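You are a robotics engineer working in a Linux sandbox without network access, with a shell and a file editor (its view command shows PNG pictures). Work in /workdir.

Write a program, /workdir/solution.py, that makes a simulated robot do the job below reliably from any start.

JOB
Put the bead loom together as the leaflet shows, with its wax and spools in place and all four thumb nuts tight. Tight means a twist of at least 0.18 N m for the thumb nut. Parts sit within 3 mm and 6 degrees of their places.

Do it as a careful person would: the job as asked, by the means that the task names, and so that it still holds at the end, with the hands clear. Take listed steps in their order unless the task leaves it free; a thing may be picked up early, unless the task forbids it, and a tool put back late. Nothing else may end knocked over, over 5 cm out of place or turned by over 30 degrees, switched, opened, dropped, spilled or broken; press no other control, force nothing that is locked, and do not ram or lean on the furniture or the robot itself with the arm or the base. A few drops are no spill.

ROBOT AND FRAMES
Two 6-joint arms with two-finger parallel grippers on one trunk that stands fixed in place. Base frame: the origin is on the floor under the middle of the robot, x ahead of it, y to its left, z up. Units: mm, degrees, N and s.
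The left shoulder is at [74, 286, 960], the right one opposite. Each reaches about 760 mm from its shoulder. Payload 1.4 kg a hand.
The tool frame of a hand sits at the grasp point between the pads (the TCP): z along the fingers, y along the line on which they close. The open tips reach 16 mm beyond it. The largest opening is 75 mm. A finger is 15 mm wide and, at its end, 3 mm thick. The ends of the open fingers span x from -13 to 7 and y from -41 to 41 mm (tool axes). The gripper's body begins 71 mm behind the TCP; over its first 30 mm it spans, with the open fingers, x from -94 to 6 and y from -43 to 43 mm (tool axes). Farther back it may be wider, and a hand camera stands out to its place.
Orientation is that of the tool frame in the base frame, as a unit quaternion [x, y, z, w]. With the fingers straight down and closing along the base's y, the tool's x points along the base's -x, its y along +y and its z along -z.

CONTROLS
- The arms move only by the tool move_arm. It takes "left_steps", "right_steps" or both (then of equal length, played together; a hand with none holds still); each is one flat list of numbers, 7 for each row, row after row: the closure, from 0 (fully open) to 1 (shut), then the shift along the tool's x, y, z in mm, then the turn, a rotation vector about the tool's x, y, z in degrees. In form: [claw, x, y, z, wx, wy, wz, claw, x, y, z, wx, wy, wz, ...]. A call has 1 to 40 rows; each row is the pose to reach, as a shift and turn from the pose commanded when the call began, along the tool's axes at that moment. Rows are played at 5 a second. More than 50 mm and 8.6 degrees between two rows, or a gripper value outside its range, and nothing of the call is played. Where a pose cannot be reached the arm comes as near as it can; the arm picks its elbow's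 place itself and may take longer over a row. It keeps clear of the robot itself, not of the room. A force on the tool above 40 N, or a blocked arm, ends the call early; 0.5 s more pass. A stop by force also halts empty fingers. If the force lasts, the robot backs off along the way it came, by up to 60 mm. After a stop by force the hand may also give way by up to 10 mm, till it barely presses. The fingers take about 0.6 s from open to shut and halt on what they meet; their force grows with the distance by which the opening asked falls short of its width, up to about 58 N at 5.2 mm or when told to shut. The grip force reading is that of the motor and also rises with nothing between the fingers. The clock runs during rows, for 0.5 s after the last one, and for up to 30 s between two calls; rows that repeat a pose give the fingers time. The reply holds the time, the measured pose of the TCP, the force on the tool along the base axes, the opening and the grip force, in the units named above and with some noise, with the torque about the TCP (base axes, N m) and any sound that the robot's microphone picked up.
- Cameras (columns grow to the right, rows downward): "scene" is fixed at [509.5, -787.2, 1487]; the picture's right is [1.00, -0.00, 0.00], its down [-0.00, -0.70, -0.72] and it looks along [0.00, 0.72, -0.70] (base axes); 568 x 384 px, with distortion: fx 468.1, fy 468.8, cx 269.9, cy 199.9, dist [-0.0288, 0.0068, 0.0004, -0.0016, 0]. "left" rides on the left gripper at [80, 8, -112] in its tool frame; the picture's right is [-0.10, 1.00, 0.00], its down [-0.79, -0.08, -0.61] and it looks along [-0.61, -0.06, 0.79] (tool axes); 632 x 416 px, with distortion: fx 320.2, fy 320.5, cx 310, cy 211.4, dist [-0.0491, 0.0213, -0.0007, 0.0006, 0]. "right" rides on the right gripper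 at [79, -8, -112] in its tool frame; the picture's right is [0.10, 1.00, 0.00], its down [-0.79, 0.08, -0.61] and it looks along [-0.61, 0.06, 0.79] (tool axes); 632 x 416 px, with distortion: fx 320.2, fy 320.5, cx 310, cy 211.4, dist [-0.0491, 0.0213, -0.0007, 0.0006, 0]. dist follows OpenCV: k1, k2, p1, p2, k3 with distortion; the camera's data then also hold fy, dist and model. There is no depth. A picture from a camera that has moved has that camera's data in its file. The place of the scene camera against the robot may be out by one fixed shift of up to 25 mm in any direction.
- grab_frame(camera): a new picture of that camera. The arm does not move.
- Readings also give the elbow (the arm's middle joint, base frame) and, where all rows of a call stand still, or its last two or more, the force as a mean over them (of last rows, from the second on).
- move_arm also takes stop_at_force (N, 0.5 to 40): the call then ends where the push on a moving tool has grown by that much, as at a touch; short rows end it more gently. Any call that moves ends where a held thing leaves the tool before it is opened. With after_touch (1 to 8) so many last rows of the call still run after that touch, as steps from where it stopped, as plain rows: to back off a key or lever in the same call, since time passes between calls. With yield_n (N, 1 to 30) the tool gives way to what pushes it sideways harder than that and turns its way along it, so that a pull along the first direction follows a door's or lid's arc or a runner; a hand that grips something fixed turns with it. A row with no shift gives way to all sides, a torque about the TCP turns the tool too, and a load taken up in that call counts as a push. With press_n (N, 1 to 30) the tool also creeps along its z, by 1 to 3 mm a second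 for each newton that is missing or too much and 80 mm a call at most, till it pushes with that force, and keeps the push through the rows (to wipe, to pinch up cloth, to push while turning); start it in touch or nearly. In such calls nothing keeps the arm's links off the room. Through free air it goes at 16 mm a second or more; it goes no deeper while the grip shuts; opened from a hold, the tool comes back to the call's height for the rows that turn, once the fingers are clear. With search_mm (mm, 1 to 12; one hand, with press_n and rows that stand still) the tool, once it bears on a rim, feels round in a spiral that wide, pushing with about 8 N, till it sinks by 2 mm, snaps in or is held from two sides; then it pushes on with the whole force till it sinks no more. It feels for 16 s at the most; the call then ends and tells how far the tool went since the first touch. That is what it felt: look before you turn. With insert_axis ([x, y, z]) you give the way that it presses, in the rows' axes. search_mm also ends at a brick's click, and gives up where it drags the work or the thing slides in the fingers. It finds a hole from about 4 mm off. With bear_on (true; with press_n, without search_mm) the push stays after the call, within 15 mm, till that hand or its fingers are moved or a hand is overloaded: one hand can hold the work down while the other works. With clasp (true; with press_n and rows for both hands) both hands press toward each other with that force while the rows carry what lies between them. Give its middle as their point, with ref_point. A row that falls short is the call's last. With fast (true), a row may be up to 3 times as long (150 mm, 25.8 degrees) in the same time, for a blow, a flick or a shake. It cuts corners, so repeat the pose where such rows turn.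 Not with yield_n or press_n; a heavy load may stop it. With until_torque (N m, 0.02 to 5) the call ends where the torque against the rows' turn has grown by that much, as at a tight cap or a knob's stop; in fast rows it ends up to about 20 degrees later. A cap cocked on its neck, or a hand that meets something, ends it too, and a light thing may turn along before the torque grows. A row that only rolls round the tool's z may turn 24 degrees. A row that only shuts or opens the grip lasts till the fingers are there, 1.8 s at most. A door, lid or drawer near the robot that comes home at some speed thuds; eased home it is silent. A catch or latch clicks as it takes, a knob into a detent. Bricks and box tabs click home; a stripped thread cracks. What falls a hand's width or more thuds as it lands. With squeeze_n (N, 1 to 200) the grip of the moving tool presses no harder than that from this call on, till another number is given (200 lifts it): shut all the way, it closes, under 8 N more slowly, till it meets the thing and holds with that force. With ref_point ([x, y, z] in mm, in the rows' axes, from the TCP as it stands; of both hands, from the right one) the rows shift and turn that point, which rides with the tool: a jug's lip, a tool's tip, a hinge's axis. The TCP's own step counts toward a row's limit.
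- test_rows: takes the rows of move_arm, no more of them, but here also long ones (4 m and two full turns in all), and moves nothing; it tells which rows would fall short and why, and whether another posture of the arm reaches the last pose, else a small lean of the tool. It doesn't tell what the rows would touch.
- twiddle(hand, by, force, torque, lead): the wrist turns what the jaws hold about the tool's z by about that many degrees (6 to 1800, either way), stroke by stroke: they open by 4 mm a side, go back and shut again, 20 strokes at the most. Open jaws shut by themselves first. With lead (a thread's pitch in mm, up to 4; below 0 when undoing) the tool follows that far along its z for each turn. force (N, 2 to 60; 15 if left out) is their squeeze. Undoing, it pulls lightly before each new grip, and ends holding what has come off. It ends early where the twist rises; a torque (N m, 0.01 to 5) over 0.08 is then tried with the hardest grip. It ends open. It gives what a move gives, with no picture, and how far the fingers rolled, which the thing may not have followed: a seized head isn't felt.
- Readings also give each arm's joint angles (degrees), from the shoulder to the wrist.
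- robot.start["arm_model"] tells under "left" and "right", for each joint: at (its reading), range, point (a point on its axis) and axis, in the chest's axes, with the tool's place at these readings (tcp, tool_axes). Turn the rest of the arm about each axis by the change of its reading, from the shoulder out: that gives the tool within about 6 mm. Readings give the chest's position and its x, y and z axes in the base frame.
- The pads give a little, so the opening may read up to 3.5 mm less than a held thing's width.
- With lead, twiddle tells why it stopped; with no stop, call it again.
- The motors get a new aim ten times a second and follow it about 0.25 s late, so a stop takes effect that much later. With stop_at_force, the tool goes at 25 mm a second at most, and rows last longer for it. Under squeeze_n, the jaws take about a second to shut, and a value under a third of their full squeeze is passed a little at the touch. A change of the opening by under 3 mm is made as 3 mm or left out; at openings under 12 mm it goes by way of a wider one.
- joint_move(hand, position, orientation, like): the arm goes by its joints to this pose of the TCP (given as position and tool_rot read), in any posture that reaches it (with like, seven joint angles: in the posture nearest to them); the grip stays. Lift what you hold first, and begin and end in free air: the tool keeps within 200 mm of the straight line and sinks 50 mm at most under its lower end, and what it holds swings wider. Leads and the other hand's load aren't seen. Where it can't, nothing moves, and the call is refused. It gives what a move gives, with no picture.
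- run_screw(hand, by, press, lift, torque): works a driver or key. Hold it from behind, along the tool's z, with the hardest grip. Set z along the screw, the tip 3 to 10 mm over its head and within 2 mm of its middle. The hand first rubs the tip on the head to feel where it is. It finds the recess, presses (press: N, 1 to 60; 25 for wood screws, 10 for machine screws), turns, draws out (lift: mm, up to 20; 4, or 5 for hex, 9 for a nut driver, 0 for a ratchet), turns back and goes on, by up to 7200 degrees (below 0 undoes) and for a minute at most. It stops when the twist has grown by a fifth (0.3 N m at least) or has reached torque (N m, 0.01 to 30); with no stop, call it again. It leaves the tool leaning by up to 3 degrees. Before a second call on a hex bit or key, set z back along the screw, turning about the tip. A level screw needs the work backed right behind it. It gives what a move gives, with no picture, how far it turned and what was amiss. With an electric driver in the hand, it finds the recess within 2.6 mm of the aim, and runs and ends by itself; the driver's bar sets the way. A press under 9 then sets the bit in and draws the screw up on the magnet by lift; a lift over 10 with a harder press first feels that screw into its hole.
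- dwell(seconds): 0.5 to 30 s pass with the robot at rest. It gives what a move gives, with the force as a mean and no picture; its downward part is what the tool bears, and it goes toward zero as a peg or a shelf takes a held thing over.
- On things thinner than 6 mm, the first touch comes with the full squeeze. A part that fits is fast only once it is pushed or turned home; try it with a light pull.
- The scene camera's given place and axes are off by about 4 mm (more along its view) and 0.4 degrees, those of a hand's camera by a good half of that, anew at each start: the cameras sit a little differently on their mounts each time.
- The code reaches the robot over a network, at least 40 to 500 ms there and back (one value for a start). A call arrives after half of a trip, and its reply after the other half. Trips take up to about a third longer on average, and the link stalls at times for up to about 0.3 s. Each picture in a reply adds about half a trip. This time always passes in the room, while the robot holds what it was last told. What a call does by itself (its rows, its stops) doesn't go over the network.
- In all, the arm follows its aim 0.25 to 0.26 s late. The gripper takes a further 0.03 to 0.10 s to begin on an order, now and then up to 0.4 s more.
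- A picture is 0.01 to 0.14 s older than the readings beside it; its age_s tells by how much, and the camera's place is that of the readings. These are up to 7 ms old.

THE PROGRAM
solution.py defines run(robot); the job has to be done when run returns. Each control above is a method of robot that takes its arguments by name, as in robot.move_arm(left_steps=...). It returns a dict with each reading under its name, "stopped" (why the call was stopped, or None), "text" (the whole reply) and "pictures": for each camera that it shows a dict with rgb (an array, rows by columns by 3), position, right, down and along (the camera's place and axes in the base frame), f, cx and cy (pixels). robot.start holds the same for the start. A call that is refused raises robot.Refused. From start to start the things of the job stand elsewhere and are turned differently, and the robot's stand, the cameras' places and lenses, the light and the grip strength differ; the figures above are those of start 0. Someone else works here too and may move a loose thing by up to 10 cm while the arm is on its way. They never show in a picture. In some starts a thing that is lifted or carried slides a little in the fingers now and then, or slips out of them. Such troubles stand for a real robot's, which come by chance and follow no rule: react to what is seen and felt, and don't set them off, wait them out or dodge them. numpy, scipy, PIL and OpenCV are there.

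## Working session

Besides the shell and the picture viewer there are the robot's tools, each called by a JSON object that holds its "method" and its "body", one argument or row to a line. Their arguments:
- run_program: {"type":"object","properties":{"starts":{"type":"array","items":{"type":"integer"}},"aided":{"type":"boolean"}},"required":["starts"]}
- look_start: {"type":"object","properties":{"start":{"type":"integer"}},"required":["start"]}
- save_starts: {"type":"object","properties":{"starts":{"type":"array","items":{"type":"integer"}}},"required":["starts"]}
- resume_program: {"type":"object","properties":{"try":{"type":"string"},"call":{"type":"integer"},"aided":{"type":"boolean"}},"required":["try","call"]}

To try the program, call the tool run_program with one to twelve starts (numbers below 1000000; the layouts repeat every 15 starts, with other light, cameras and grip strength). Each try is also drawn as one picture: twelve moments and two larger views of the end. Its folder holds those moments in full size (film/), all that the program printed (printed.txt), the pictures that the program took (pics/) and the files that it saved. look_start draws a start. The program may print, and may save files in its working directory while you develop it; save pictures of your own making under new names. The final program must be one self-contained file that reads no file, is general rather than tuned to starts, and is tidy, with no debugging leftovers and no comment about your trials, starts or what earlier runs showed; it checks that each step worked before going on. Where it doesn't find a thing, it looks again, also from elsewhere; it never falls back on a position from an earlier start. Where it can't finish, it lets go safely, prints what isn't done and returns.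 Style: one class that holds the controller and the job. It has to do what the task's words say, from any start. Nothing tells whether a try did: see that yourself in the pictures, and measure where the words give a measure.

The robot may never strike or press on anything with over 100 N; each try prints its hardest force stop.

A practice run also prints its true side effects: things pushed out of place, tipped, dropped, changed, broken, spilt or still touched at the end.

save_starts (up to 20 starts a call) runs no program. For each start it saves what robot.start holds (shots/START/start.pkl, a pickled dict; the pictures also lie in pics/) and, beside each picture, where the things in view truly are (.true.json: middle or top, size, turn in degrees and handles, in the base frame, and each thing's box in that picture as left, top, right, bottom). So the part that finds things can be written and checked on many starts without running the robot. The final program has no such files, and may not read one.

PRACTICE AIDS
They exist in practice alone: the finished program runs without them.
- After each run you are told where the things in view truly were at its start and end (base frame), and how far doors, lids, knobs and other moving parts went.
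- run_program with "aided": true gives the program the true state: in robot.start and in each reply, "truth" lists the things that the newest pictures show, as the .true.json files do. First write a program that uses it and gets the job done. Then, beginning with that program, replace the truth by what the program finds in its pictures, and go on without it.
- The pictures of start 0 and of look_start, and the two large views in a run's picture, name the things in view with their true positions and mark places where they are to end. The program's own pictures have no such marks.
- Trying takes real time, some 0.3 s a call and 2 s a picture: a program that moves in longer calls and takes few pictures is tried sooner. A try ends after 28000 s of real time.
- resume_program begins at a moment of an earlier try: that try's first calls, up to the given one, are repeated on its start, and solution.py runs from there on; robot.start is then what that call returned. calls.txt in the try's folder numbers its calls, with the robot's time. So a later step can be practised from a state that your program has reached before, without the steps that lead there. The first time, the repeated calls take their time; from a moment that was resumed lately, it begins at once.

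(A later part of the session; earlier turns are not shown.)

{"method": "run_program", "body": {
  "starts": [16,21,22,23],
  "aided": true
}}

```text
start 16: the program ran to its end; ended at 829 s after 524 calls; force stops 0; side effects: none; picture: runs/027_start16/film.png
truly, at the start (base frame, mm): loom bed middle [460.0, 240.0, 784.0], turned -90.0 degrees; thread wax middle [546.0, 45.0, 750.0], turned -18.0 degrees; warp spool middle [334.0, 98.0, 760.0], turned -72.0 degrees; loom side middle [652.0, 281.0, 763.0], turned 102.0 degrees; warp roller middle [379.0, 563.0, 763.0], turned -78.0 degrees; comb bar middle [425.0, -4.0, 749.0], turned 158.0 degrees; warp spool middle [397.0, -113.0, 760.0], turned -139.0 degrees; loom side middle [620.0, -57.0, 763.0], turned 91.0 degrees; warp roller middle [391.0, 504.0, 763.0], turned -78.0 degrees; comb bar middle [468.0, -208.0, 749.0], turned 103.0 degrees; thumb nut middle [313.0, 378.0, 748.0], turned 86.0 degrees; thumb nut middle [300.0, 285.0, 748.0], turned -147.0 degrees; thumb nut middle [317.0, 232.0, 748.0], turned -59.0 degrees; thumb nut middle [308.0, -18.0, 748.0], turned -84.0 degrees; roller rest middle [385.0, 534.0, 753.0], turned -78.0 degrees
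truly, at the end (base frame, mm): loom bed middle [460.0, 240.0, 784.0], turned -90.0 degrees; thread wax middle [460.0, 240.0, 768.0], turned 0.0 degrees; warp spool middle [459.0, 191.0, 778.0], turned 89.0 degrees; loom side middle [510.0, 240.0, 781.0], turned -90.0 degrees; warp roller middle [461.0, 122.0, 789.0], turned -90.0 degrees; comb bar middle [460.0, 320.0, 813.0], turned -90.0 degrees; warp spool middle [460.0, 289.0, 778.0], turned -96.0 degrees; loom side middle [410.0, 240.0, 781.0], turned 90.0 degrees; warp roller middle [462.0, 358.0, 789.0], turned -90.0 degrees; comb bar middle [460.0, 161.0, 813.0], turned 90.0 degrees; thumb nut middle [410.0, 320.0, 830.0], turned -87.0 degrees; thumb nut middle [510.0, 160.0, 830.0], turned -127.0 degrees; thumb nut middle [410.0, 160.0, 830.0], turned 121.0 degrees; thumb nut middle [510.0, 320.0, 830.0], turned 93.0 degrees; roller rest middle [385.0, 531.0, 753.0], turned -78.0 degrees
      down shake 0.0 [0.2 0.5 3.8] a0.2 F [-2.2, 0.6, 0.1] ([410.0, 159.0, 836.0], -5.0, 1)
[475 757s]       down shake 0.0 [0.5 0.2 0.8] a0.2 F [-0.9, -0.2, 1.2] ([410.0, 159.0, 833.0], -5.0, 1)
[478 760s]   released bed59 res79 nut74 nut70 ([410.0, 160.0, 830.0], -2.0, 0) bed [([460.0, 240.0, 784.0], -90.0, 0)]
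[478 760s] CHECKPOINT nut
[478 760s] TIGHTEN ([410.0, 160.0, 830.0], -2.0, 0)
[484 768s]   reached in 2 bed58 nut69 err [-1.1  0.2 -0.8] elbow 108
[487 774s]     stroke left rows 15 run free True T [-0.06, 0.19, 0.08] F [5.0, -3.7, 1.3] w 25.8 z 822.4 0.0 ([410.0, 160.0, 830.0], 121.0, 0) [([460.0, 240.0, 784.0], -90.0, 0)]
[491 778s]   tightened 2300 ([410.0, 160.0, 830.0], 121.0, 0) PAST SEAT -123.0 bed [([460.0, 240.0, 784.0], -90.0, 0)]
[491 778s] CHECKPOINT nut
[491 778s] TAKE nut left cost 1.0 lean 0 grip [-3.  0. 22.] askew  at [313. 380. 740.] -> seat [-80. -50.] true ([313.0, 378.0, 748.0], 86.0, 0)
[497 788s]   reached in 2 bed72 res77 nut68 err [0.9 0.3 0.5] elbow 128
[500 792s]     load 0.75/112* 0.75/112 0.75/112  in hand [-1.  -0.1 -0.8 -0.   0.9  0. ] rel [-57.8 -97.9 -39. ] a1.0 bed 0.70 ([313.0, 378.0, 792.0], 86.0, 0)
[500 792s]   taken, width 25.9 ([313.0, 378.0, 792.0], 86.0, 0)
[502 796s]     load 0.71/112* 0.69/112 0.71/111  in hand [-1.2 -0.  -0.5 -0.   1.1  0. ] rel [-0.6 -0.8 35.3] a0.1 bed 0.63 ([410.0, 320.0, 866.0], 152.0, 1)
[504 799s]     load 0.67/111* 0.66/112 0.66/111  in hand [-1.3 -0.  -0.3 -0.   1.2  0. ] rel [-0.6 -0.6 16. ] a0.2 bed 0.62 ([410.0, 321.0, 847.0], 152.0, 1)
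[505 801s]       down shake 0.0 [-0.6  2.1 11.9] a0.1 F [0.6, -0.8, 0.7] ([412.0, 321.0, 843.0], 152.0, 1)
[506 802s]       down shake 0.0 [-0.6  0.7  6.5] a0.2 F [2.0, 0.3, -0.1] ([410.0, 321.0, 838.0], 152.0, 1)
[507 803s]       down shake 0.0 [0.5 0.2 0.5] a0.2 F [-1.2, 0.3, 0.8] ([410.0, 320.0, 832.0], 152.0, 1)
[510 806s]   released bed60 res83 nut71 ([410.0, 320.0, 830.0], 152.0, 0) bed [([460.0, 240.0, 784.0], -90.0, 0)]
[510 806s] CHECKPOINT nut
[510 806s] TIGHTEN ([410.0, 320.0, 830.0], 152.0, 0)
[515 813s]   reached in 1 bed59 res80 nut71 err [ 1.3 -1.2  2.1] elbow 115
[518 819s]     stroke left rows 15 run free True T [0.06, -0.12, 0.11] F [5.4, -2.2, -0.4] w 25.9 z 822.3 0.0 ([410.0, 320.0, 830.0], -87.0, 0) [([460.0, 240.0, 784.0], -90.0, 0)]
[522 824s]   tightened 2300 ([410.0, 320.0, 830.0], -87.0, 0) PAST SEAT -121.0 bed [([460.0, 240.0, 784.0], -90.0, 0)]
[522 824s] CHECKPOINT nut
The loom is assembled.
real time 1009 cpu 117

start 21: the program ran to its end; ended at 798 s after 521 calls; force stops 0; side effects: none; picture: runs/027_start21/film.png
truly, at the start (base frame, mm): loom bed middle [465.0, 147.0, 784.0], turned 90.0 degrees; thread wax middle [299.0, 181.0, 750.0], turned -136.0 degrees; warp spool middle [443.0, -202.0, 760.0], turned -39.0 degrees; loom side middle [633.0, 282.0, 763.0], turned -104.0 degrees; warp roller middle [477.0, 470.0, 763.0], turned -89.0 degrees; comb bar middle [450.0, -86.0, 749.0], turned -47.0 degrees; warp spool middle [336.0, -8.0, 760.0], turned -2.0 degrees; loom side middle [631.0, -14.0, 763.0], turned -94.0 degrees; warp roller middle [478.0, 410.0, 763.0], turned -89.0 degrees; comb bar middle [545.0, -173.0, 749.0], turned -16.0 degrees; thumb nut middle [264.0, -12.0, 748.0],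 turned 54.0 degrees; thumb nut middle [305.0, -77.0, 748.0], turned 151.0 degrees; thumb nut middle [299.0, 275.0, 748.0], turned 69.0 degrees; thumb nut middle [412.0, -276.0, 748.0], turned -105.0 degrees; roller rest middle [478.0, 441.0, 753.0], turned -89.0 degrees
truly, at the end (base frame, mm): loom bed middle [465.0, 147.0, 784.0], turned 90.0 degrees; thread wax middle [464.0, 148.0, 768.0], turned -58.0 degrees; warp spool middle [465.0, 98.0, 778.0], turned -2.0 degrees; loom side middle [515.0, 147.0, 781.0], turned 90.0 degrees; warp roller middle [464.0, 29.0, 789.0], turned -91.0 degrees; comb bar middle [465.0, 227.0, 813.0], turned -90.0 degrees; warp spool middle [465.0, 197.0, 778.0], turned -142.0 degrees; loom side middle [415.0, 148.0, 781.0], turned -91.0 degrees; warp roller middle [467.0, 266.0, 789.0], turned -90.0 degrees; comb bar middle [465.0, 68.0, 813.0], turned -90.0 degrees; thumb nut middle [415.0, 228.0, 830.0], turned 64.0 degrees; thumb nut middle [515.0, 227.0, 830.0], turned 151.0 degrees; thumb nut middle [515.0, 67.0, 824.0], turned -149.0 degrees; thumb nut middle [415.0, 68.0, 830.0], turned 62.0 degrees; roller rest middle [477.0, 437.0, 753.0], turned -89.0 degrees
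) bed [([465.0, 147.0, 784.0], 90.0, 0)]
[471 716s] CHECKPOINT nut
[471 716s] TIGHTEN ([415.0, 228.0, 830.0], -60.0, 0)
        align 0.50 -> 0.66 [-1.5 -1.2 -0.5  0.1  0.3 -0.1] 580
        align 0.42 -> 0.64 [1.7 1.1 0.7 0.  0.1 0.4] 603
[477 728s]   reached in 1 bed55 res79 nut70 err [0.5 0.3 0.9] elbow 109
[480 734s]     stroke left rows 15 run free True T [-0.23, 0.15, 0.16] F [7.0, -3.0, 1.3] w 25.3 z 822.8 0.0 ([415.0, 228.0, 830.0], 65.0, 0) [([465.0, 147.0, 784.0], 90.0, 0)]
[484 739s]   tightened 2300 ([415.0, 228.0, 830.0], 65.0, 0) PAST SEAT -125.0 bed [([465.0, 147.0, 784.0], 90.0, 0)]
[484 739s] CHECKPOINT nut
[484 739s] TAKE nut right cost 1.5 lean 20 grip [-6.  0. 23.] askew  at [ 415. -276.  740.] -> seat [ 80. -50.] true ([515.0, 67.0, 824.0], -149.0, 0)
[489 749s]       settled in 2 F [-1.9, -0.5, -0.8]
[492 752s]   reached in 2 bed69 nut77 err [0.8 0.5 1.2] elbow 121
[495 755s]     load 0.73/99* 0.74/97 0.74/97  in hand [-1.3 -0.  -0.7  0.1  0.4 -0. ] rel [345.   -2.4 -38.1] a0.9 bed 0.62 ([410.0, -276.0, 791.0], -105.0, 1)
[495 755s]   taken, width 25.4 ([410.0, -276.0, 791.0], -105.0, 1)
        align 0.48 -> 0.64 [ 1.3 -1.8  1.   0.1 -0.1  0.2] 759
[497 758s]     load 0.70/98* 0.71/98 0.71/97  in hand [-1.6 -0.1 -0.5 -0.1  0.4  0. ] rel [-0.7  0.8 36.6] a0.2 bed 0.63 ([414.0, 68.0, 867.0], -63.0, 0)
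        align 0.48 -> 0.60 [-0.5  1.4 -0.9 -0.1 -0.3 -0.1] 696
[499 762s]     load 0.64/99* 0.63/96 0.68/95  in hand [-1.9 -0.1 -0.3 -0.1  0.5  0. ] rel [ 1.8 -0.  15.6] a0.5 bed 0.60 ([414.0, 66.0, 846.0], -63.0, 0)
[500 764s]       down shake 0.0 [-0.2  1.4  9.9] a0.2 F [0.8, 0.4, 0.9] ([416.0, 68.0, 841.0], -63.0, 1)
[501 765s]       down shake 0.0 [ 0.4 -0.   3.7] a0.1 F [-0.7, -0.3, 1.0] ([415.0, 67.0, 835.0], -63.0, 1)
[502 766s]       down shake 0.0 [ 0.2  0.1 -0.5] a0.2 F [0.3, -0.2, 0.8] ([415.0, 68.0, 830.0], -63.0, 0)
[505 769s]   released bed63 res80 nut73 ([415.0, 68.0, 830.0], -63.0, 0) bed [([465.0, 147.0, 784.0], 90.0, 0)]
[505 769s] CHECKPOINT nut
[505 769s] TIGHTEN ([415.0, 68.0, 830.0], -63.0, 0)
[512 781s]   reached in 2 bed57 nut66 err [-0.6  0.7  0.3] elbow 90
[515 787s]     stroke left rows 15 run free True T [0.03, 0.09, 0.14] F [8.6, -6.6, -0.2] w 25.8 z 822.3 0.0 ([415.0, 68.0, 830.0], 62.0, 0) [([465.0, 147.0, 784.0], 90.0, 0)]
[519 792s]   tightened 2300 ([415.0, 68.0, 830.0], 62.0, 0) PAST SEAT -125.0 bed [([465.0, 147.0, 784.0], 90.0, 0)]
[519 792s] CHECKPOINT nut
The loom is assembled.
real time 963 cpu 100

start 22: the program ran to its end; ended at 1055 s after 562 calls; force stops 0; side effects: none; picture: runs/027_start22/film.png
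truly, at the start (base frame, mm): loom bed middle [454.0, 33.0, 784.0], turned 100.0 degrees; thread wax middle [411.0, -185.0, 750.0], turned 174.0 degrees; warp spool middle [314.0, -256.0, 760.0], turned -179.0 degrees; loom side middle [642.0, 334.0, 763.0], turned -90.0 degrees; warp roller middle [387.0, 318.0, 763.0], turned -95.0 degrees; comb bar middle [564.0, -342.0, 749.0], turned -87.0 degrees; warp spool middle [317.0, -130.0, 760.0], turned 138.0 degrees; loom side middle [598.0, -15.0, 763.0], turned 84.0 degrees; warp roller middle [382.0, 258.0, 763.0], turned -95.0 degrees; comb bar middle [612.0, -242.0, 749.0], turned 50.0 degrees; thumb nut middle [320.0, 88.0, 748.0], turned 180.0 degrees; thumb nut middle [540.0, 326.0, 748.0], turned -146.0 degrees; thumb nut middle [390.0, -248.0, 748.0], turned -107.0 degrees; thumb nut middle [661.0, -105.0, 748.0], turned 55.0 degrees; roller rest middle [385.0, 288.0, 753.0], turned -95.0 degrees
truly, at the end (base frame, mm): loom bed middle [453.0, 32.0, 784.0], turned 100.0 degrees; loom side middle [502.0, 39.0, 781.0], turned 99.0 degrees; warp roller middle [473.0, -86.0, 789.0], turned -80.0 degrees; comb bar middle [465.0, -48.0, 813.0], turned -81.0 degrees; warp spool middle [445.0, 81.0, 778.0], turned -16.0 degrees; loom side middle [404.0, 23.0, 781.0], turned 100.0 degrees; warp roller middle [435.0, 147.0, 789.0], turned -80.0 degrees; comb bar middle [440.0, 112.0, 813.0], turned 100.0 degrees; thumb nut middle [390.0, 102.0, 830.0], turned -63.0 degrees; thumb nut middle [489.0, 119.0, 830.0], turned -29.0 degrees; thumb nut middle [516.0, -39.0, 824.0], turned 44.0 degrees; roller rest middle [385.0, 286.0, 753.0], turned -95.0 degrees
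) [([453.0, 32.0, 784.0], 100.0, 0)]
[516 973s]   reached in 2 bed57 nut76 err [-0.5 -0.6 -1.5] elbow 62
[518 978s]     stroke right rows 9 run free True T [0.02, 0.08, 0.06] F [-9.7, -8.2, -1.9] w 25.9 z 817.7 1716.0 ([516.0, -38.0, 825.0], 26.0, 0) [([453.0, 32.0, 784.0], 100.0, 0)]
[522 984s]   reached in 2 bed57 res80 nut77 err [-0.5  0.7 -0.8] elbow 61
[524 990s]     stroke right rows 9 run free True T [0.17, 0.06, -0.02] F [9.6, 9.4, -0.1] w 25.4 z 817.3 1848.0 ([516.0, -38.0, 825.0], -107.0, 0) [([453.0, 32.0, 784.0], 100.0, 0)]
[528 996s]   reached in 2 bed56 res77 nut73 err [ 0.5  0.2 -0.2] elbow 61
[530 1001s]     stroke right rows 9 run free True T [0.04, 0.1, 0.1] F [-10.2, -9.3, -2.1] w 25.6 z 816.9 1980.0 ([516.0, -38.0, 825.0], 122.0, 0) [([453.0, 32.0, 784.0], 100.0, 0)]
[536 1010s]   reached in 4 bed57 nut73 err [-0.5 -0.7 -4.5] elbow 63
      [538] move_arm stopped in row 6 (right hand): the torque grew by the amount asked; the commanded pose is now the measured one ['stopped in row 6 (right hand): the torque grew by the amount asked; the commanded pose is now the measured one']
[538 1014s]     stroke right rows 9 run free False T [-0.03, -0.06, -0.12] F [0.6, 0.4, -0.7] w 25.9 z 816.6 2112.0 ([515.0, -39.0, 824.0], 54.0, 0) [([453.0, 32.0, 784.0], 99.0, 0)]
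[542 1020s]   reached in 2 bed55 res72 nut76 err [-0.4  0.9  1.3] elbow 61
[544 1024s]     stroke right rows 7 LAST free True T [-0.02, -0.07, 0.24] F [-5.9, -1.7, 0.8] w 25.8 z 816.5 2180.0 ([515.0, -39.0, 824.0], 45.0, 0) [([453.0, 32.0, 784.0], 99.0, 0)]
[548 1030s]   reached in 2 bed55 res83 nut77 err [ 0.9 -0.6  1.9] elbow 61
      [550] move_arm stopped in row 3 (right hand): the torque grew by the amount asked; the commanded pose is now the measured one ['stopped in row 3 (right hand): the torque grew by the amount asked; the commanded pose is now the measured one']
[550 1033s]     stroke right rows 9 run free False T [0.05, 0.24, -0.05] F [-4.2, -0.9, -1.8] w 25.2 z 816.5 2232.0 ([515.0, -39.0, 824.0], 44.0, 0) [([453.0, 32.0, 784.0], 100.0, 0)]
[555 1040s]   reached in 3 bed55 nut76 err [2.  0.1 1.1] elbow 60
[557 1044s]     stroke right rows 7 LAST free True T [0.07, 0.08, 0.47] F [-1.9, -2.9, 0.3] w 25.9 z 816.6 2236.0 ([516.0, -39.0, 824.0], 44.0, 0) [([453.0, 32.0, 784.0], 100.0, 0)]
[560 1047s]   tightened 2288.0 ([516.0, -39.0, 824.0], 44.0, 0) PAST SEAT 29.0 bed [([453.0, 32.0, 784.0], 100.0, 0)]
[560 1047s] CHECKPOINT nut
The loom is assembled.
real time 1358 cpu 112

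start 23: the program ran to its end; ended at 920 s after 528 calls; force stops 0; side effects: none; picture: runs/027_start23/film.png
truly, at the start (base frame, mm): loom bed middle [460.0, 140.0, 784.0], turned -90.0 degrees; thread wax middle [377.0, -82.0, 750.0], turned -137.0 degrees; warp spool middle [301.0, -130.0, 760.0], turned 90.0 degrees; loom side middle [653.0, 302.0, 763.0], turned -98.0 degrees; warp roller middle [424.0, 475.0, 763.0], turned -87.0 degrees; comb bar middle [501.0, -77.0, 749.0], turned 90.0 degrees; warp spool middle [403.0, -272.0, 760.0], turned -92.0 degrees; loom side middle [648.0, -28.0, 763.0], turned -77.0 degrees; warp roller middle [427.0, 415.0, 763.0], turned -87.0 degrees; comb bar middle [500.0, -163.0, 749.0], turned -109.0 degrees; thumb nut middle [537.0, 344.0, 748.0], turned 90.0 degrees; thumb nut middle [353.0, 169.0, 748.0], turned -51.0 degrees; thumb nut middle [313.0, -2.0, 748.0], turned -114.0 degrees; thumb nut middle [350.0, 53.0, 748.0], turned -33.0 degrees; roller rest middle [426.0, 445.0, 753.0], turned -87.0 degrees
truly, at the end (base frame, mm): loom bed middle [460.0, 141.0, 784.0], turned -90.0 degrees; thread wax middle [460.0, 141.0, 768.0], turned -131.0 degrees; warp spool middle [460.0, 190.0, 778.0], turned -49.0 degrees; loom side middle [510.0, 141.0, 781.0], turned 90.0 degrees; warp roller middle [460.0, 22.0, 789.0], turned -90.0 degrees; comb bar middle [460.0, 221.0, 813.0], turned 90.0 degrees; warp spool middle [459.0, 92.0, 778.0], turned -133.0 degrees; loom side middle [409.0, 141.0, 781.0], turned -90.0 degrees; warp roller middle [460.0, 258.0, 789.0], turned -90.0 degrees; comb bar middle [460.0, 61.0, 813.0], turned -91.0 degrees; thumb nut middle [409.0, 61.0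, 830.0], turned -170.0 degrees; thumb nut middle [509.0, 60.0, 824.0], turned -87.0 degrees; roller rest middle [425.0, 443.0, 753.0], turned -87.0 degrees
 841s]   reached in 2 bed64 res77 nut73 err [1.4 0.2 1.6] elbow 74
[486 847s]     stroke left rows 15 run free True T [-0.12, -0.1, 0.1] F [-10.0, 1.3, -0.5] w 25.2 z 822.3 0.0 ([510.0, 220.0, 830.0], -23.0, 0) [([460.0, 141.0, 784.0], -90.0, 0)]
[490 852s]   tightened 2300 ([510.0, 220.0, 830.0], -23.0, 0) PAST SEAT -137.0 bed [([460.0, 141.0, 784.0], -90.0, 0)]
[490 852s] CHECKPOINT nut
[490 852s] TAKE nut left cost 1.3 lean 0 grip [-3.  0. 22.] askew  at [537. 345. 740.] -> seat [ 80. -50.] true ([537.0, 344.0, 748.0], 90.0, 0)
[497 866s]   reached in 2 bed64 res66 nut68 err [-0.6  0.2 -0.9] elbow 75
[500 870s]     load 0.65/105* 0.65/105 0.66/105  in hand [0.3 0.1 0.7 0.1 0.7 0. ] rel [-285.   124.3  -43.8] a1.1 bed 0.60 ([534.0, 344.0, 787.0], 90.0, 1)
[500 870s]   taken, width 26.0 ([534.0, 344.0, 787.0], 90.0, 1)
        align 0.45 -> 0.66 [-0.4  2.7 -0.4  0.3  0.1 -0.1] 459
[502 875s]     load 0.70/105* 0.70/104 0.67/106  in hand [0.1 0.1 1.  0.1 0.9 0. ] rel [-1.7 -1.4 29.2] a0.3 bed 0.60 ([409.0, 64.0, 861.0], 59.0, 1)
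[504 878s]     load 0.71/104* 0.67/106 0.68/106  in hand [-0.   0.1  1.2 -0.   1.1  0. ] rel [-1.3 -0.4 13.3] a0.5 bed 0.59 ([409.0, 63.0, 845.0], 59.0, 1)
[505 880s]       down shake 0.0 [1.1 1.1 9.3] a0.2 F [0.2, 0.4, -0.1] ([412.0, 61.0, 842.0], 59.0, 1)
[506 881s]       down shake 0.0 [0.7 0.3 6.2] a0.2 F [0.2, 0.1, 0.5] ([411.0, 62.0, 838.0], 59.0, 1)
[507 882s]       down shake 0.0 [0.8 0.1 3.3] a0.2 F [0.0, 0.0, 0.4] ([411.0, 62.0, 835.0], 59.0, 2)
[508 883s]       down shake 0.0 [0.3 0.6 2.8] a0.3 F [-1.7, 0.4, 3.6] ([411.0, 62.0, 835.0], 59.0, 2)
[509 885s]       down shake 0.8833333333333334 [ 0.6 -0.5 -1.6] a0.3 F [0.0, -0.8, 0.8] ([409.0, 61.0, 830.0], 66.0, 0)
[510 885s]     load 0.67/103* 0.68/103 0.68/103  in hand [ 0.3  0.1  1.5 -0.1  1.9  0. ] rel [ 0.9 -0.2 -1.2] a0.7 bed 0.59 ([409.0, 61.0, 830.0], 66.0, 0)
[513 889s]   released bed60 nut62 ([409.0, 61.0, 830.0], 66.0, 0) bed [([460.0, 141.0, 784.0], -90.0, 0)]
[513 889s] CHECKPOINT nut
[513 889s] TIGHTEN ([409.0, 61.0, 830.0], 66.0, 0)
[519 902s]   reached in 1 bed62 nut70 err [0.7 0.2 1.5] elbow 94
[522 909s]     stroke left rows 15 run free True T [0.19, 0.31, 0.08] F [8.4, -7.1, 2.4] w 25.5 z 822.6 0.0 ([409.0, 61.0, 830.0], -169.0, 0) [([460.0, 141.0, 784.0], -90.0, 0)]
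[526 914s]   tightened 2300 ([409.0, 61.0, 830.0], -170.0, 0) PAST SEAT -124.0 bed [([460.0, 141.0, 784.0], -90.0, 0)]
[526 914s] CHECKPOINT nut
The loom is assembled.
real time 1019 cpu 116
```

```bash
cd /workdir; for r in 16 21 22 23; do echo == $r; grep -E "Setback|FAILED|UNSEEN|DRAG|SPOT|move_arm|While" runs/027_start$r/printed.txt | grep -v "torque grew" | cut -c1-200; done; echo; for r in 16 21 22 23; do echo == $r; grep -E "load .*\*" runs/027_start$r/printed.txt | awk '{ if ($4 !~ /\*/) print }' | cut -c1-200; done
```

```text
== 16
Setback: the spool isn't where it was.
[125 201s]   LOWER FAILED
[147 235s]   LOWER FAILED
[170 271s]   LOWER FAILED
[192 306s]   LOWER FAILED
Setback: the side doesn't go into its place.
      [265] move_arm None ["right hand out of reach, approached as far as the arm can: row 1 (row 1: the arm can't take that pose from this posture; short by 0.0 mm and 3.0 degrees)"]
[345 552s]   LOWER FAILED
== 21
== 22
Setback: the spool stands elsewhere.
[382 718s]   LOWER FAILED
[403 758s]   LOWER FAILED
== 23
Setback: the spool stands elsewhere.

== 16
[25 43s]     load 0.13/128 0.76/115* 0.76/115  in hand [ 2.1 -0.   5.7 -0.3 -1.  -0. ] rel [194.7  83.9  22.2] a0.4 bed 0.75 ([543.0, 46.0, 790.0], -18.0, 1)
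[80 133s]     load 0.71/126 0.75/126* 0.76/129  in hand [ 3.6 -0.4  1.3 -0.6 -1.7 -0. ] rel [ 0.3  2.8 51.9] a1.4 bed 0.75 ([463.0, 188.0, 832.0], 90.0, 0)
[333 530s]     load 0.65/264 0.67/265* 0.67/265  in hand [-1.2  0.1  0.4 -0.6  1.2  0. ] rel [ 2.   0.2 24.6] a0.6 bed 0.58 ([463.0, 320.0, 837.0], -90.0, 0)
[342 546s]     load 0.59/256 0.68/254* 0.68/257  in hand [-2.1  0.1  0.8 -0.8  6.7  0.2] rel [ 2.3 -1.8 24.5] a0.5 bed 0.58 ([463.0, 318.0, 837.0], -90.0, 0)
[345 552s]     load 0.62/253 0.66/249* 0.66/252  in hand [-2.5  0.1  1.1 -0.7  9.2  0.3] rel [ 2.4 -1.2 24.6] a1.0 bed 0.58 ([463.0, 319.0, 837.0], -90.0, 0)
[370 588s]     load 0.71/92 0.75/89* 0.73/93  in hand [-0.1 -0.3 -0.7 -0.1  0.2  0.1] rel [   5.9 -370.7  -24.3] a13.5 bed 0.50 ([465.0, -209.0, 787.0], 103.0, 1)
[378 602s]     load 0.69/93 0.71/93* 0.69/92  in hand [-0.3 -0.3 -0.9 -0.3  0.5 -0. ] rel [ 0.6 -0.6 25.1] a0.4 bed 0.57 ([461.0, 160.0, 837.0], 90.0, 0)
== 21
[44 64s]     load 0.69/131 0.72/132* 0.72/131  in hand [ 0.4 -0.  -5.7  0.1 -1.   0. ] rel [ 204.3 -129.9   38.3] a1.1 bed 0.76 ([335.0, -8.0, 818.0], -4.0, 1)
[68 105s]     load 0.43/131 0.74/131* 0.74/132  in hand [ 1.4 -0.1 -5.5  0.1  0.4 -0. ] rel [-1.1  0.1 45.7] a1.4 bed 0.70 ([465.0, 99.0, 824.0], -2.0, 3)
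[247 384s]     load 0.39/181 0.69/176* 0.69/177  in hand [0.9 0.1 2.2 0.  1.2 0. ] rel [ 3.6  0.  24.7] a0.6 bed 0.58 ([469.0, 228.0, 837.0], -90.0, 1)
[434 660s]     load 0.60/107 0.64/107* 0.63/107  in hand [-1.4  0.   2.3  0.1  2.2 -0. ] rel [-0.  -0.8 -0.1] a1.5 bed 0.54 ([515.0, 227.0, 830.0], 13.0, 0)
[462 706s]     load 0.60/108 0.63/108* 0.61/108  in hand [-1.2  0.   1.   0.4  1.5 -0. ] rel [ 0.2 -2.9 34.5] a0.7 bed 0.58 ([413.0, 228.0, 866.0], -60.0, 1)
== 22
[253 477s]     load 0.72/104 0.75/103* 0.73/103  in hand [ 0.3 -0.1  0.5 -0.1  1.6  0. ] rel [187.1 -65.3 -41.7] a1.0 bed 0.63 ([388.0, -248.0, 790.0], -108.0, 0)
[325 616s]     load 0.73/107 0.76/107* 0.76/107  in hand [ 0.5 -0.1  0.3 -0.2  1.3  0. ] rel [ 2.  -1.1 26.2] a0.9 bed 0.57 ([488.0, 119.0, 857.0], -166.0, 1)
[359 675s]     load 0.28/82 0.75/79* 0.75/78  in hand [-0.1  0.   3.7  0.4  0.2 -0. ] rel [ 92.  125.1 -44.7] a1.2 bed None ([657.0, -106.0, 785.0], 56.0, 1)
[421 792s]     load 0.73/80 0.76/80* 0.74/80  in hand [-2.8 -0.3  4.5 -0.2  2.5  0. ] rel [-0.1 -1.5  0.8] a0.0 bed 0.61 ([517.0, -38.0, 830.0], 73.0, 0)
== 23
[27 50s]     load 0.71/122 0.73/122* 0.73/122  in hand [-0.1  0.1  1.6 -0.2 -1.5  0. ] rel [-0.6 -3.4 37.1] a0.8 bed 0.76 ([457.0, 141.0, 804.0], -131.0, 1)
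[241 432s]     load 0.26/290 0.51/281* 0.51/281  in hand [-0.2  0.1  0.5  0.  -3.1 -0.2] rel [-0.7  0.   9.1] a3.1 bed 0.66 ([459.0, 22.0, 797.0], -90.0, 12)
[304 539s]     load 0.61/104 0.66/106* 0.62/106  in hand [ 0.2 -0.1 -0.2 -0.4  1.7  0. ] rel [-0.1 -1.6 35.5] a0.9 bed 0.64 ([409.0, 220.0, 866.0], -85.0, 1)
[471 825s]     load 0.73/107 0.76/106* 0.76/108  in hand [-1.4 -0.   1.4 -0.1  2.1  0. ] rel [-1.3 -1.9 14.6] a1.1 bed 0.65 ([508.0, 222.0, 846.0], -160.0, 0)
```

```bash
cd /workdir && awk '/^\[9[0-9] /,/^\[150 /' runs/027_start16/printed.txt | cut -c1-210 | head -64
```

```text
[90 147s]       down shake 0.0 [-1.5  1.  -0.3] a1.2 F [0.5, -1.0, 1.5] ([459.0, 191.0, 780.0], 90.0, 1)
[93 150s]   released bed68 res82 sid66 sid79 rol53 rol62 nut70 nut69 nut68 ([459.0, 191.0, 778.0], 89.0, 0) bed [([460.0, 240.0, 784.0], -90.0, 0)]
[93 150s] CHECKPOINT side
[93 150s] TAKE side left cost 4.2 lean 10 grip [20.  0. 39.] askew [ -0. -16.] at [653. 281. 740.] -> seat [ 0. 50.] true ([652.0, 281.0, 763.0], 102.0, 0)
[99 161s]   reached in 2 bed58 res83 sid66 err [-0.2  0.5 -1.6] elbow 56
[102 165s]     load 0.83/109* 0.83/110 0.84/109  in hand [-0.3  0.   1.4 -0.1 -0.3 -0.1] rel [-33.9 146.5  43.2] a14.2 bed 0.58 ([648.0, 280.0, 824.0], 102.0, 14)
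[102 165s]   taken, width 17.6 ([648.0, 280.0, 824.0], 102.0, 14)
[104 167s]     load 0.83/110* 0.83/109 0.83/110  in hand [-0.3  0.   1.3 -0.1 -0.3 -0.1] rel [-5.3 -0.5 88.2] a1.7 bed 0.68 ([509.0, 252.0, 871.0], 90.0, 1)
[106 173s]       settled in 2 F [2.7, 0.1, -0.5]
[107 173s]     load 0.83/109* 0.83/109 0.83/110  in hand [-0.3  0.   1.3 -0.1 -0.4 -0.1] rel [-0.3 -0.1 79.5] a0.4 bed 0.70 ([509.0, 247.0, 863.0], 90.0, 0)
[108 175s]       down shake 0.0 [-0.6 -0.  74.6] a0.2 F [0.8, 0.1, -1.0] ([509.0, 247.0, 858.0], 90.0, 0)
[109 176s]       down shake 0.0 [-0.2  0.9 70.7] a0.4 F [-0.4, -0.1, -1.2] ([510.0, 247.0, 855.0], 90.0, 1)
[110 177s]       down shake 0.0 [-0.1  0.4 67.6] a0.4 F [2.0, 0.2, 0.9] ([509.0, 247.0, 851.0], 90.0, 1)
[111 178s]       down shake 0.0 [-0.1  0.6 67.5] a0.6 F [4.0, 0.9, 1.8] ([509.0, 247.0, 851.0], 90.0, 1)
[112 180s]       down shake 0.8833333333333334 [ 1.   1.5 68. ] a0.9 F [-0.7, 0.1, 1.0] ([510.0, 246.0, 851.0], 90.0, 1)
[113 180s]     load 0.83/109* 0.83/109 0.83/110  in hand [-0.3  0.   1.3 -0.1 -0.4 -0.1] rel [ 0.9  1.3 67.8] a0.7 bed 0.70 ([510.0, 246.0, 851.0], 90.0, 1)
[114 183s]       down shake 0.9666666666666667 [ 0.3  1.7 68.1] a1.0 F [0.8, 0.8, 2.0] ([510.0, 246.0, 852.0], 90.0, 2)
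[115 185s]       down shake 1.05 [ 0.7  1.  68. ] a1.2 F [-2.3, -0.9, 0.7] ([510.0, 246.0, 852.0], 90.0, 2)
[116 185s]     load 0.83/109* 0.83/110 0.83/109  in hand [-0.3  0.   1.3 -0.1 -0.4 -0.1] rel [ 0.9  1.1 67.8] a1.2 bed 0.70 ([510.0, 246.0, 852.0], 90.0, 2)
[117 188s]       down shake 1.1333333333333333 [-0.9  0.9 67.8] a1.2 F [-7.8, -1.8, 0.9] ([509.0, 246.0, 852.0], 89.0, 2)
[118 191s]       down shake 1.2166666666666668 [ 0.6  1.  67.8] a1.5 F [0.0, -0.7, 1.2] ([509.0, 246.0, 852.0], 90.0, 2)
[119 191s]     load 0.83/110* 0.83/110 0.83/110  in hand [-0.3  0.   1.3 -0.1 -0.5 -0.1] rel [ 0.6  0.8 67.8] a1.4 bed 0.68 ([509.0, 246.0, 852.0], 90.0, 2)
[120 194s]       down shake 1.3 [ 0.2  1.5 68.3] a1.3 F [1.0, 1.0, 2.0] ([510.0, 246.0, 852.0], 90.0, 2)
[121 196s]       down shake 1.3833333333333333 [-0.1  0.4 68.5] a1.9 F [-1.6, -0.4, 1.1] ([509.0, 246.0, 852.0], 90.0, 3)
[122 196s]     load 0.83/110* 0.83/110 0.83/109  in hand [-0.3  0.   1.3 -0.1 -0.5 -0.1] rel [ 0.3  0.4 68.4] a1.8 bed 0.70 ([509.0, 246.0, 852.0], 90.0, 3)
[123 199s]       down shake 1.4666666666666668 [ 0.7  0.9 68.3] a1.7 F [3.0, 0.3, 1.4] ([509.0, 247.0, 852.0], 90.0, 2)
[124 201s]       down shake 1.55 [-0.3  1.2 68.7] a2.0 F [6.7, 0.3, 3.3] ([509.0, 247.0, 852.0], 90.0, 3)
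[125 201s]     load 0.83/110* 0.83/109 0.83/109  in hand [-0.3  0.   1.2 -0.1 -0.5 -0.1] rel [-0.3  0.6 68.7] a1.9 bed 0.70 ([509.0, 247.0, 852.0], 90.0, 3)
[125 201s]   LOWER FAILED
[127 204s]     load 0.83/110* 0.83/110 0.83/109  in hand [-0.3  0.   1.2 -0.1 -0.5 -0.1] rel [-0.3 -1.1 85.2] a1.3 bed 0.70 ([508.0, 247.0, 868.0], 90.0, 2)
[129 207s]     load 0.83/110* 0.83/110 0.83/110  in hand [-0.3  0.   1.2 -0.1 -0.6 -0.1] rel [-0.3 -1.6 79.9] a0.1 bed 0.69 ([508.0, 247.0, 863.0], 90.0, 1)
[130 209s]       down shake 0.0 [-0.1  0.2 74.4] a0.2 F [-2.6, 0.0, -1.5] ([509.0, 247.0, 858.0], 90.0, 0)
[131 210s]       down shake 0.0 [-0.5  3.3 70.5] a0.3 F [3.3, -0.5, 1.1] ([512.0, 247.0, 854.0], 90.0, 1)
[132 211s]       down shake 0.0 [-0.1  2.  67.5] a0.3 F [1.4, 0.7, 0.9] ([510.0, 247.0, 851.0], 90.0, 1)
[133 212s]       down shake 0.0 [-0.   2.2 67.4] a0.6 F [5.1, 1.1, 3.1] ([510.0, 247.0, 851.0], 90.0, 1)
[134 214s]       down shake 0.8833333333333334 [ 1.   1.8 67.5] a1.0 F [2.1, -0.1, 2.3] ([510.0, 247.0, 851.0], 90.0, 2)
[135 214s]     load 0.83/109* 0.83/109 0.83/109  in hand [-0.3 -0.   1.2 -0.1 -0.6 -0.1] rel [-0.2  1.4 67.5] a0.9 bed 0.69 ([510.0, 247.0, 851.0], 90.0, 2)
[136 217s]       down shake 0.9666666666666667 [-0.1  1.1 67.3] a1.2 F [-1.7, -0.6, 1.2] ([509.0, 247.0, 851.0], 90.0, 2)
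[137 219s]       down shake 1.05 [ 0.2 -0.1 67.2] a0.8 F [-1.1, -0.2, 1.8] ([508.0, 246.0, 851.0], 90.0, 1)
[138 219s]     load 0.83/109* 0.83/109 0.83/109  in hand [-0.3 -0.   1.1 -0.  -0.6 -0.1] rel [ 0.4 -0.7 67.2] a0.7 bed 0.69 ([508.0, 246.0, 851.0], 90.0, 1)
[139 222s]       down shake 1.1333333333333333 [ 0.4 -0.4 67.9] a1.1 F [-1.9, -0.3, 1.7] ([508.0, 246.0, 852.0], 90.0, 2)
[140 225s]       down shake 1.2166666666666668 [ 1.7 -0.3 67.7] a0.7 F [0.7, 1.1, 1.5] ([508.0, 246.0, 851.0], 90.0, 1)
[141 225s]     load 0.83/109* 0.83/108 0.83/108  in hand [-0.3 -0.   1.1 -0.  -0.7 -0. ] rel [ 0.8 -0.5 67.5] a0.6 bed 0.68 ([508.0, 246.0, 851.0], 90.0, 1)
[142 228s]       down shake 1.3 [ 0.4 -0.1 67.6] a0.6 F [-9.5, -1.7, 0.6] ([508.0, 246.0, 852.0], 90.0, 1)
[143 230s]       down shake 1.3833333333333333 [ 0.4  0.3 67.9] a1.0 F [0.9, -0.7, 2.2] ([509.0, 246.0, 852.0], 90.0, 2)
[144 230s]     load 0.83/109* 0.83/109 0.83/109  in hand [-0.3 -0.   1.1 -0.  -0.7 -0. ] rel [ 0.7 -0.1 68. ] a1.0 bed 0.70 ([509.0, 246.0, 852.0], 90.0, 2)
[145 233s]       down shake 1.4666666666666668 [ 0.2  1.5 68.2] a0.8 F [5.3, 0.8, 2.2] ([510.0, 246.0, 852.0], 90.0, 1)
[146 235s]       down shake 1.55 [-1.3  2.1 68.1] a1.1 F [7.4, -0.2, 3.1] ([510.0, 246.0, 852.0], 90.0, 2)
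[147 235s]     load 0.83/108* 0.83/109 0.83/110  in hand [-0.3 -0.   1.  -0.  -0.8 -0. ] rel [ 0.5  1.7 68.2] a1.1 bed 0.68 ([510.0, 246.0, 852.0], 90.0, 2)
[147 235s]   LOWER FAILED
[149 238s]     load 0.83/109* 0.83/109 0.83/110  in hand [-0.3 -0.   1.  -0.  -0.8 -0. ] rel [ 0.5  1.8 85.6] a0.6 bed 0.70 ([511.0, 247.0, 869.0], 90.0, 1)
[151 241s]     load 0.83/109* 0.83/109 0.83/109  in hand [-0.3 -0.   1.  -0.  -0.8 -0. ] rel [ 0.3  0.5 81.4] a0.1 bed 0.70 ([509.0, 247.0, 865.0], 90.0, 1)
[152 243s]       down shake 0.0 [ 0.2  0.5 76.4] a0.2 F [5.3, 0.3, 0.3] ([509.0, 247.0, 860.0], 90.0, 1)
[153 244s]       down shake 0.0 [ 0.3  0.6 72. ] a0.2 F [0.3, -1.4, -0.3] ([509.0, 247.0, 856.0], 90.0, 1)
[154 245s]       down shake 0.0 [ 0.1  0.6 69.2] a0.3 F [-2.3, 0.0, -0.8] ([509.0, 247.0, 853.0], 90.0, 1)
[155 246s]       down shake 0.0 [-0.1  1.2 67.1] a0.3 F [0.4, 0.4, 0.5] ([509.0, 247.0, 851.0], 90.0, 1)
[156 247s]       down shake 0.0 [-0.   1.2 66.9] a0.6 F [-0.2, -0.7, 3.0] ([509.0, 247.0, 851.0], 90.0, 1)
[157 250s]       down shake 0.8833333333333334 [-0.2  1.4 66.7] a1.0 F [-3.7, -0.8, 3.2] ([509.0, 247.0, 851.0], 90.0, 2)
[158 250s]     load 0.83/109* 0.83/109 0.83/109  in hand [-0.3 -0.   0.9  0.  -1.  -0. ] rel [ 0.5  0.6 67.2] a0.9 bed 0.71 ([509.0, 247.0, 851.0], 90.0, 2)
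[159 253s]       down shake 0.9666666666666667 [-0.2  0.7 67.9] a0.8 F [-1.0, -0.4, 1.6] ([509.0, 247.0, 852.0], 90.0, 1)
[160 255s]       down shake 1.05 [-0.1  2.1 67.6] a0.7 F [-1.1, -0.5, 1.9] ([510.0, 247.0, 851.0], 90.0, 1)
[161 255s]     load 0.83/109* 0.83/109 0.83/109  in hand [-0.3 -0.   0.8  0.  -1.1 -0. ] rel [ 0.1  1.5 67.6] a0.5 bed 0.71 ([510.0, 247.0, 851.0], 90.0, 1)
[162 258s]       down shake 1.1333333333333333 [ 0.2  1.2 67.7] a1.3 F [-2.0, -0.6, 0.0] ([510.0, 247.0, 852.0], 90.0, 2)
[163 260s]       down shake 1.2166666666666668 [-0.9  1.5 67.3] a1.3 F [-3.4, -0.8, 2.1] ([510.0, 247.0, 852.0], 90.0, 2)
```

```bash
cd /workdir/dev && python3 show.py 027_start16 96,98,102,107 1.4 && sed -n '/^\[19[2-9] /,/^\[24[0-9] /p' ../runs/027_start16/printed.txt | grep -v down | cut -c1-210 | head -30
```

```text
[192 306s]     load 0.83/110* 0.83/110 0.83/109  in hand [-0.3 -0.   0.5  0.  -1.7 -0. ] rel [ 0.9 -0.3 68.1] a1.2 bed 0.69 ([508.0, 247.0, 852.0], 90.0, 2)
[192 306s]   LOWER FAILED
Setback: the side doesn't go into its place.
[197 318s]     load 0.84/109* 0.84/108 0.84/108  in hand  rel [-4.9 -2.2 29.7] a1.2 bed 0.64 ([353.0, 36.0, 795.0], -92.0, 1)
[199 323s]       settled in 2 F [-1.6, 1.3, -1.1]
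[200 323s]     load 0.84/109* 0.84/111 0.84/110  in hand  rel [-1.5 -0.8 11.2] a0.5 bed 0.70 ([352.0, 39.0, 776.0], -92.0, 0)
[207 331s]   released bed60 sid78 sid79 com73 com81 ([351.0, 41.0, 763.0], -92.0, 0) bed [([460.0, 240.0, 784.0], -90.0, 0)]
[207 331s] CHECKPOINT side
[207 331s] TAKE side left cost 1.0 lean 8 grip [18.  0. 39.] askew [0. 0.] at [350.  40. 740.] -> seat [ 0. 50.] true ([351.0, 41.0, 763.0], -92.0, 0)
[211 339s]       settled in 2 F [5.1, -6.7, -1.1]
[214 343s]   reached in 2 sid80 sid69 com71 com82 nut72 err [-1.1 -0.9 -0.1] elbow 97
[217 347s]     load 0.83/136* 0.83/136 0.83/137  in hand [-0.5  0.   0.8  0.  -0.7 -0. ] rel [ 200.2 -162.2   48.8] a1.8 bed None ([348.0, 43.0, 830.0], -92.0, 1)
[217 347s]   taken, width 17.6 ([348.0, 43.0, 830.0], -92.0, 1)
[219 351s]     load 0.84/136* 0.84/135 0.84/136  in hand [-0.4  0.   0.9  0.  -0.5  0. ] rel [-1.5 -1.4 94. ] a0.3 bed 0.69 ([508.0, 243.0, 876.0], -90.0, 1)
[221 356s]       settled in 2 F [-5.3, 0.9, -2.1]
[222 356s]     load 0.84/135* 0.84/135 0.84/135  in hand [-0.3  0.   0.8  0.  -0.6  0. ] rel [ 2.4  0.8 79.5] a0.4 bed 0.67 ([510.0, 239.0, 862.0], -90.0, 0)
[233 371s]   released bed67 sid58 nut77 nut74 ([511.0, 241.0, 781.0], -90.0, 0) bed [([460.0, 240.0, 784.0], -90.0, 0)]
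[233 371s] CHECKPOINT side
[233 371s] TAKE side right cost 6.2 lean 50 grip [-30.   0.  37.] askew [ -0. -16.] at [620. -58. 740.] -> seat [  0. -50.] true ([620.0, -57.0, 763.0], 91.0, 0)
[240 387s]   reached in 2 bed66 sid78 com80 nut61 nut70 nut69 err [ 0.6 -0.9 -1. ] elbow 50
```

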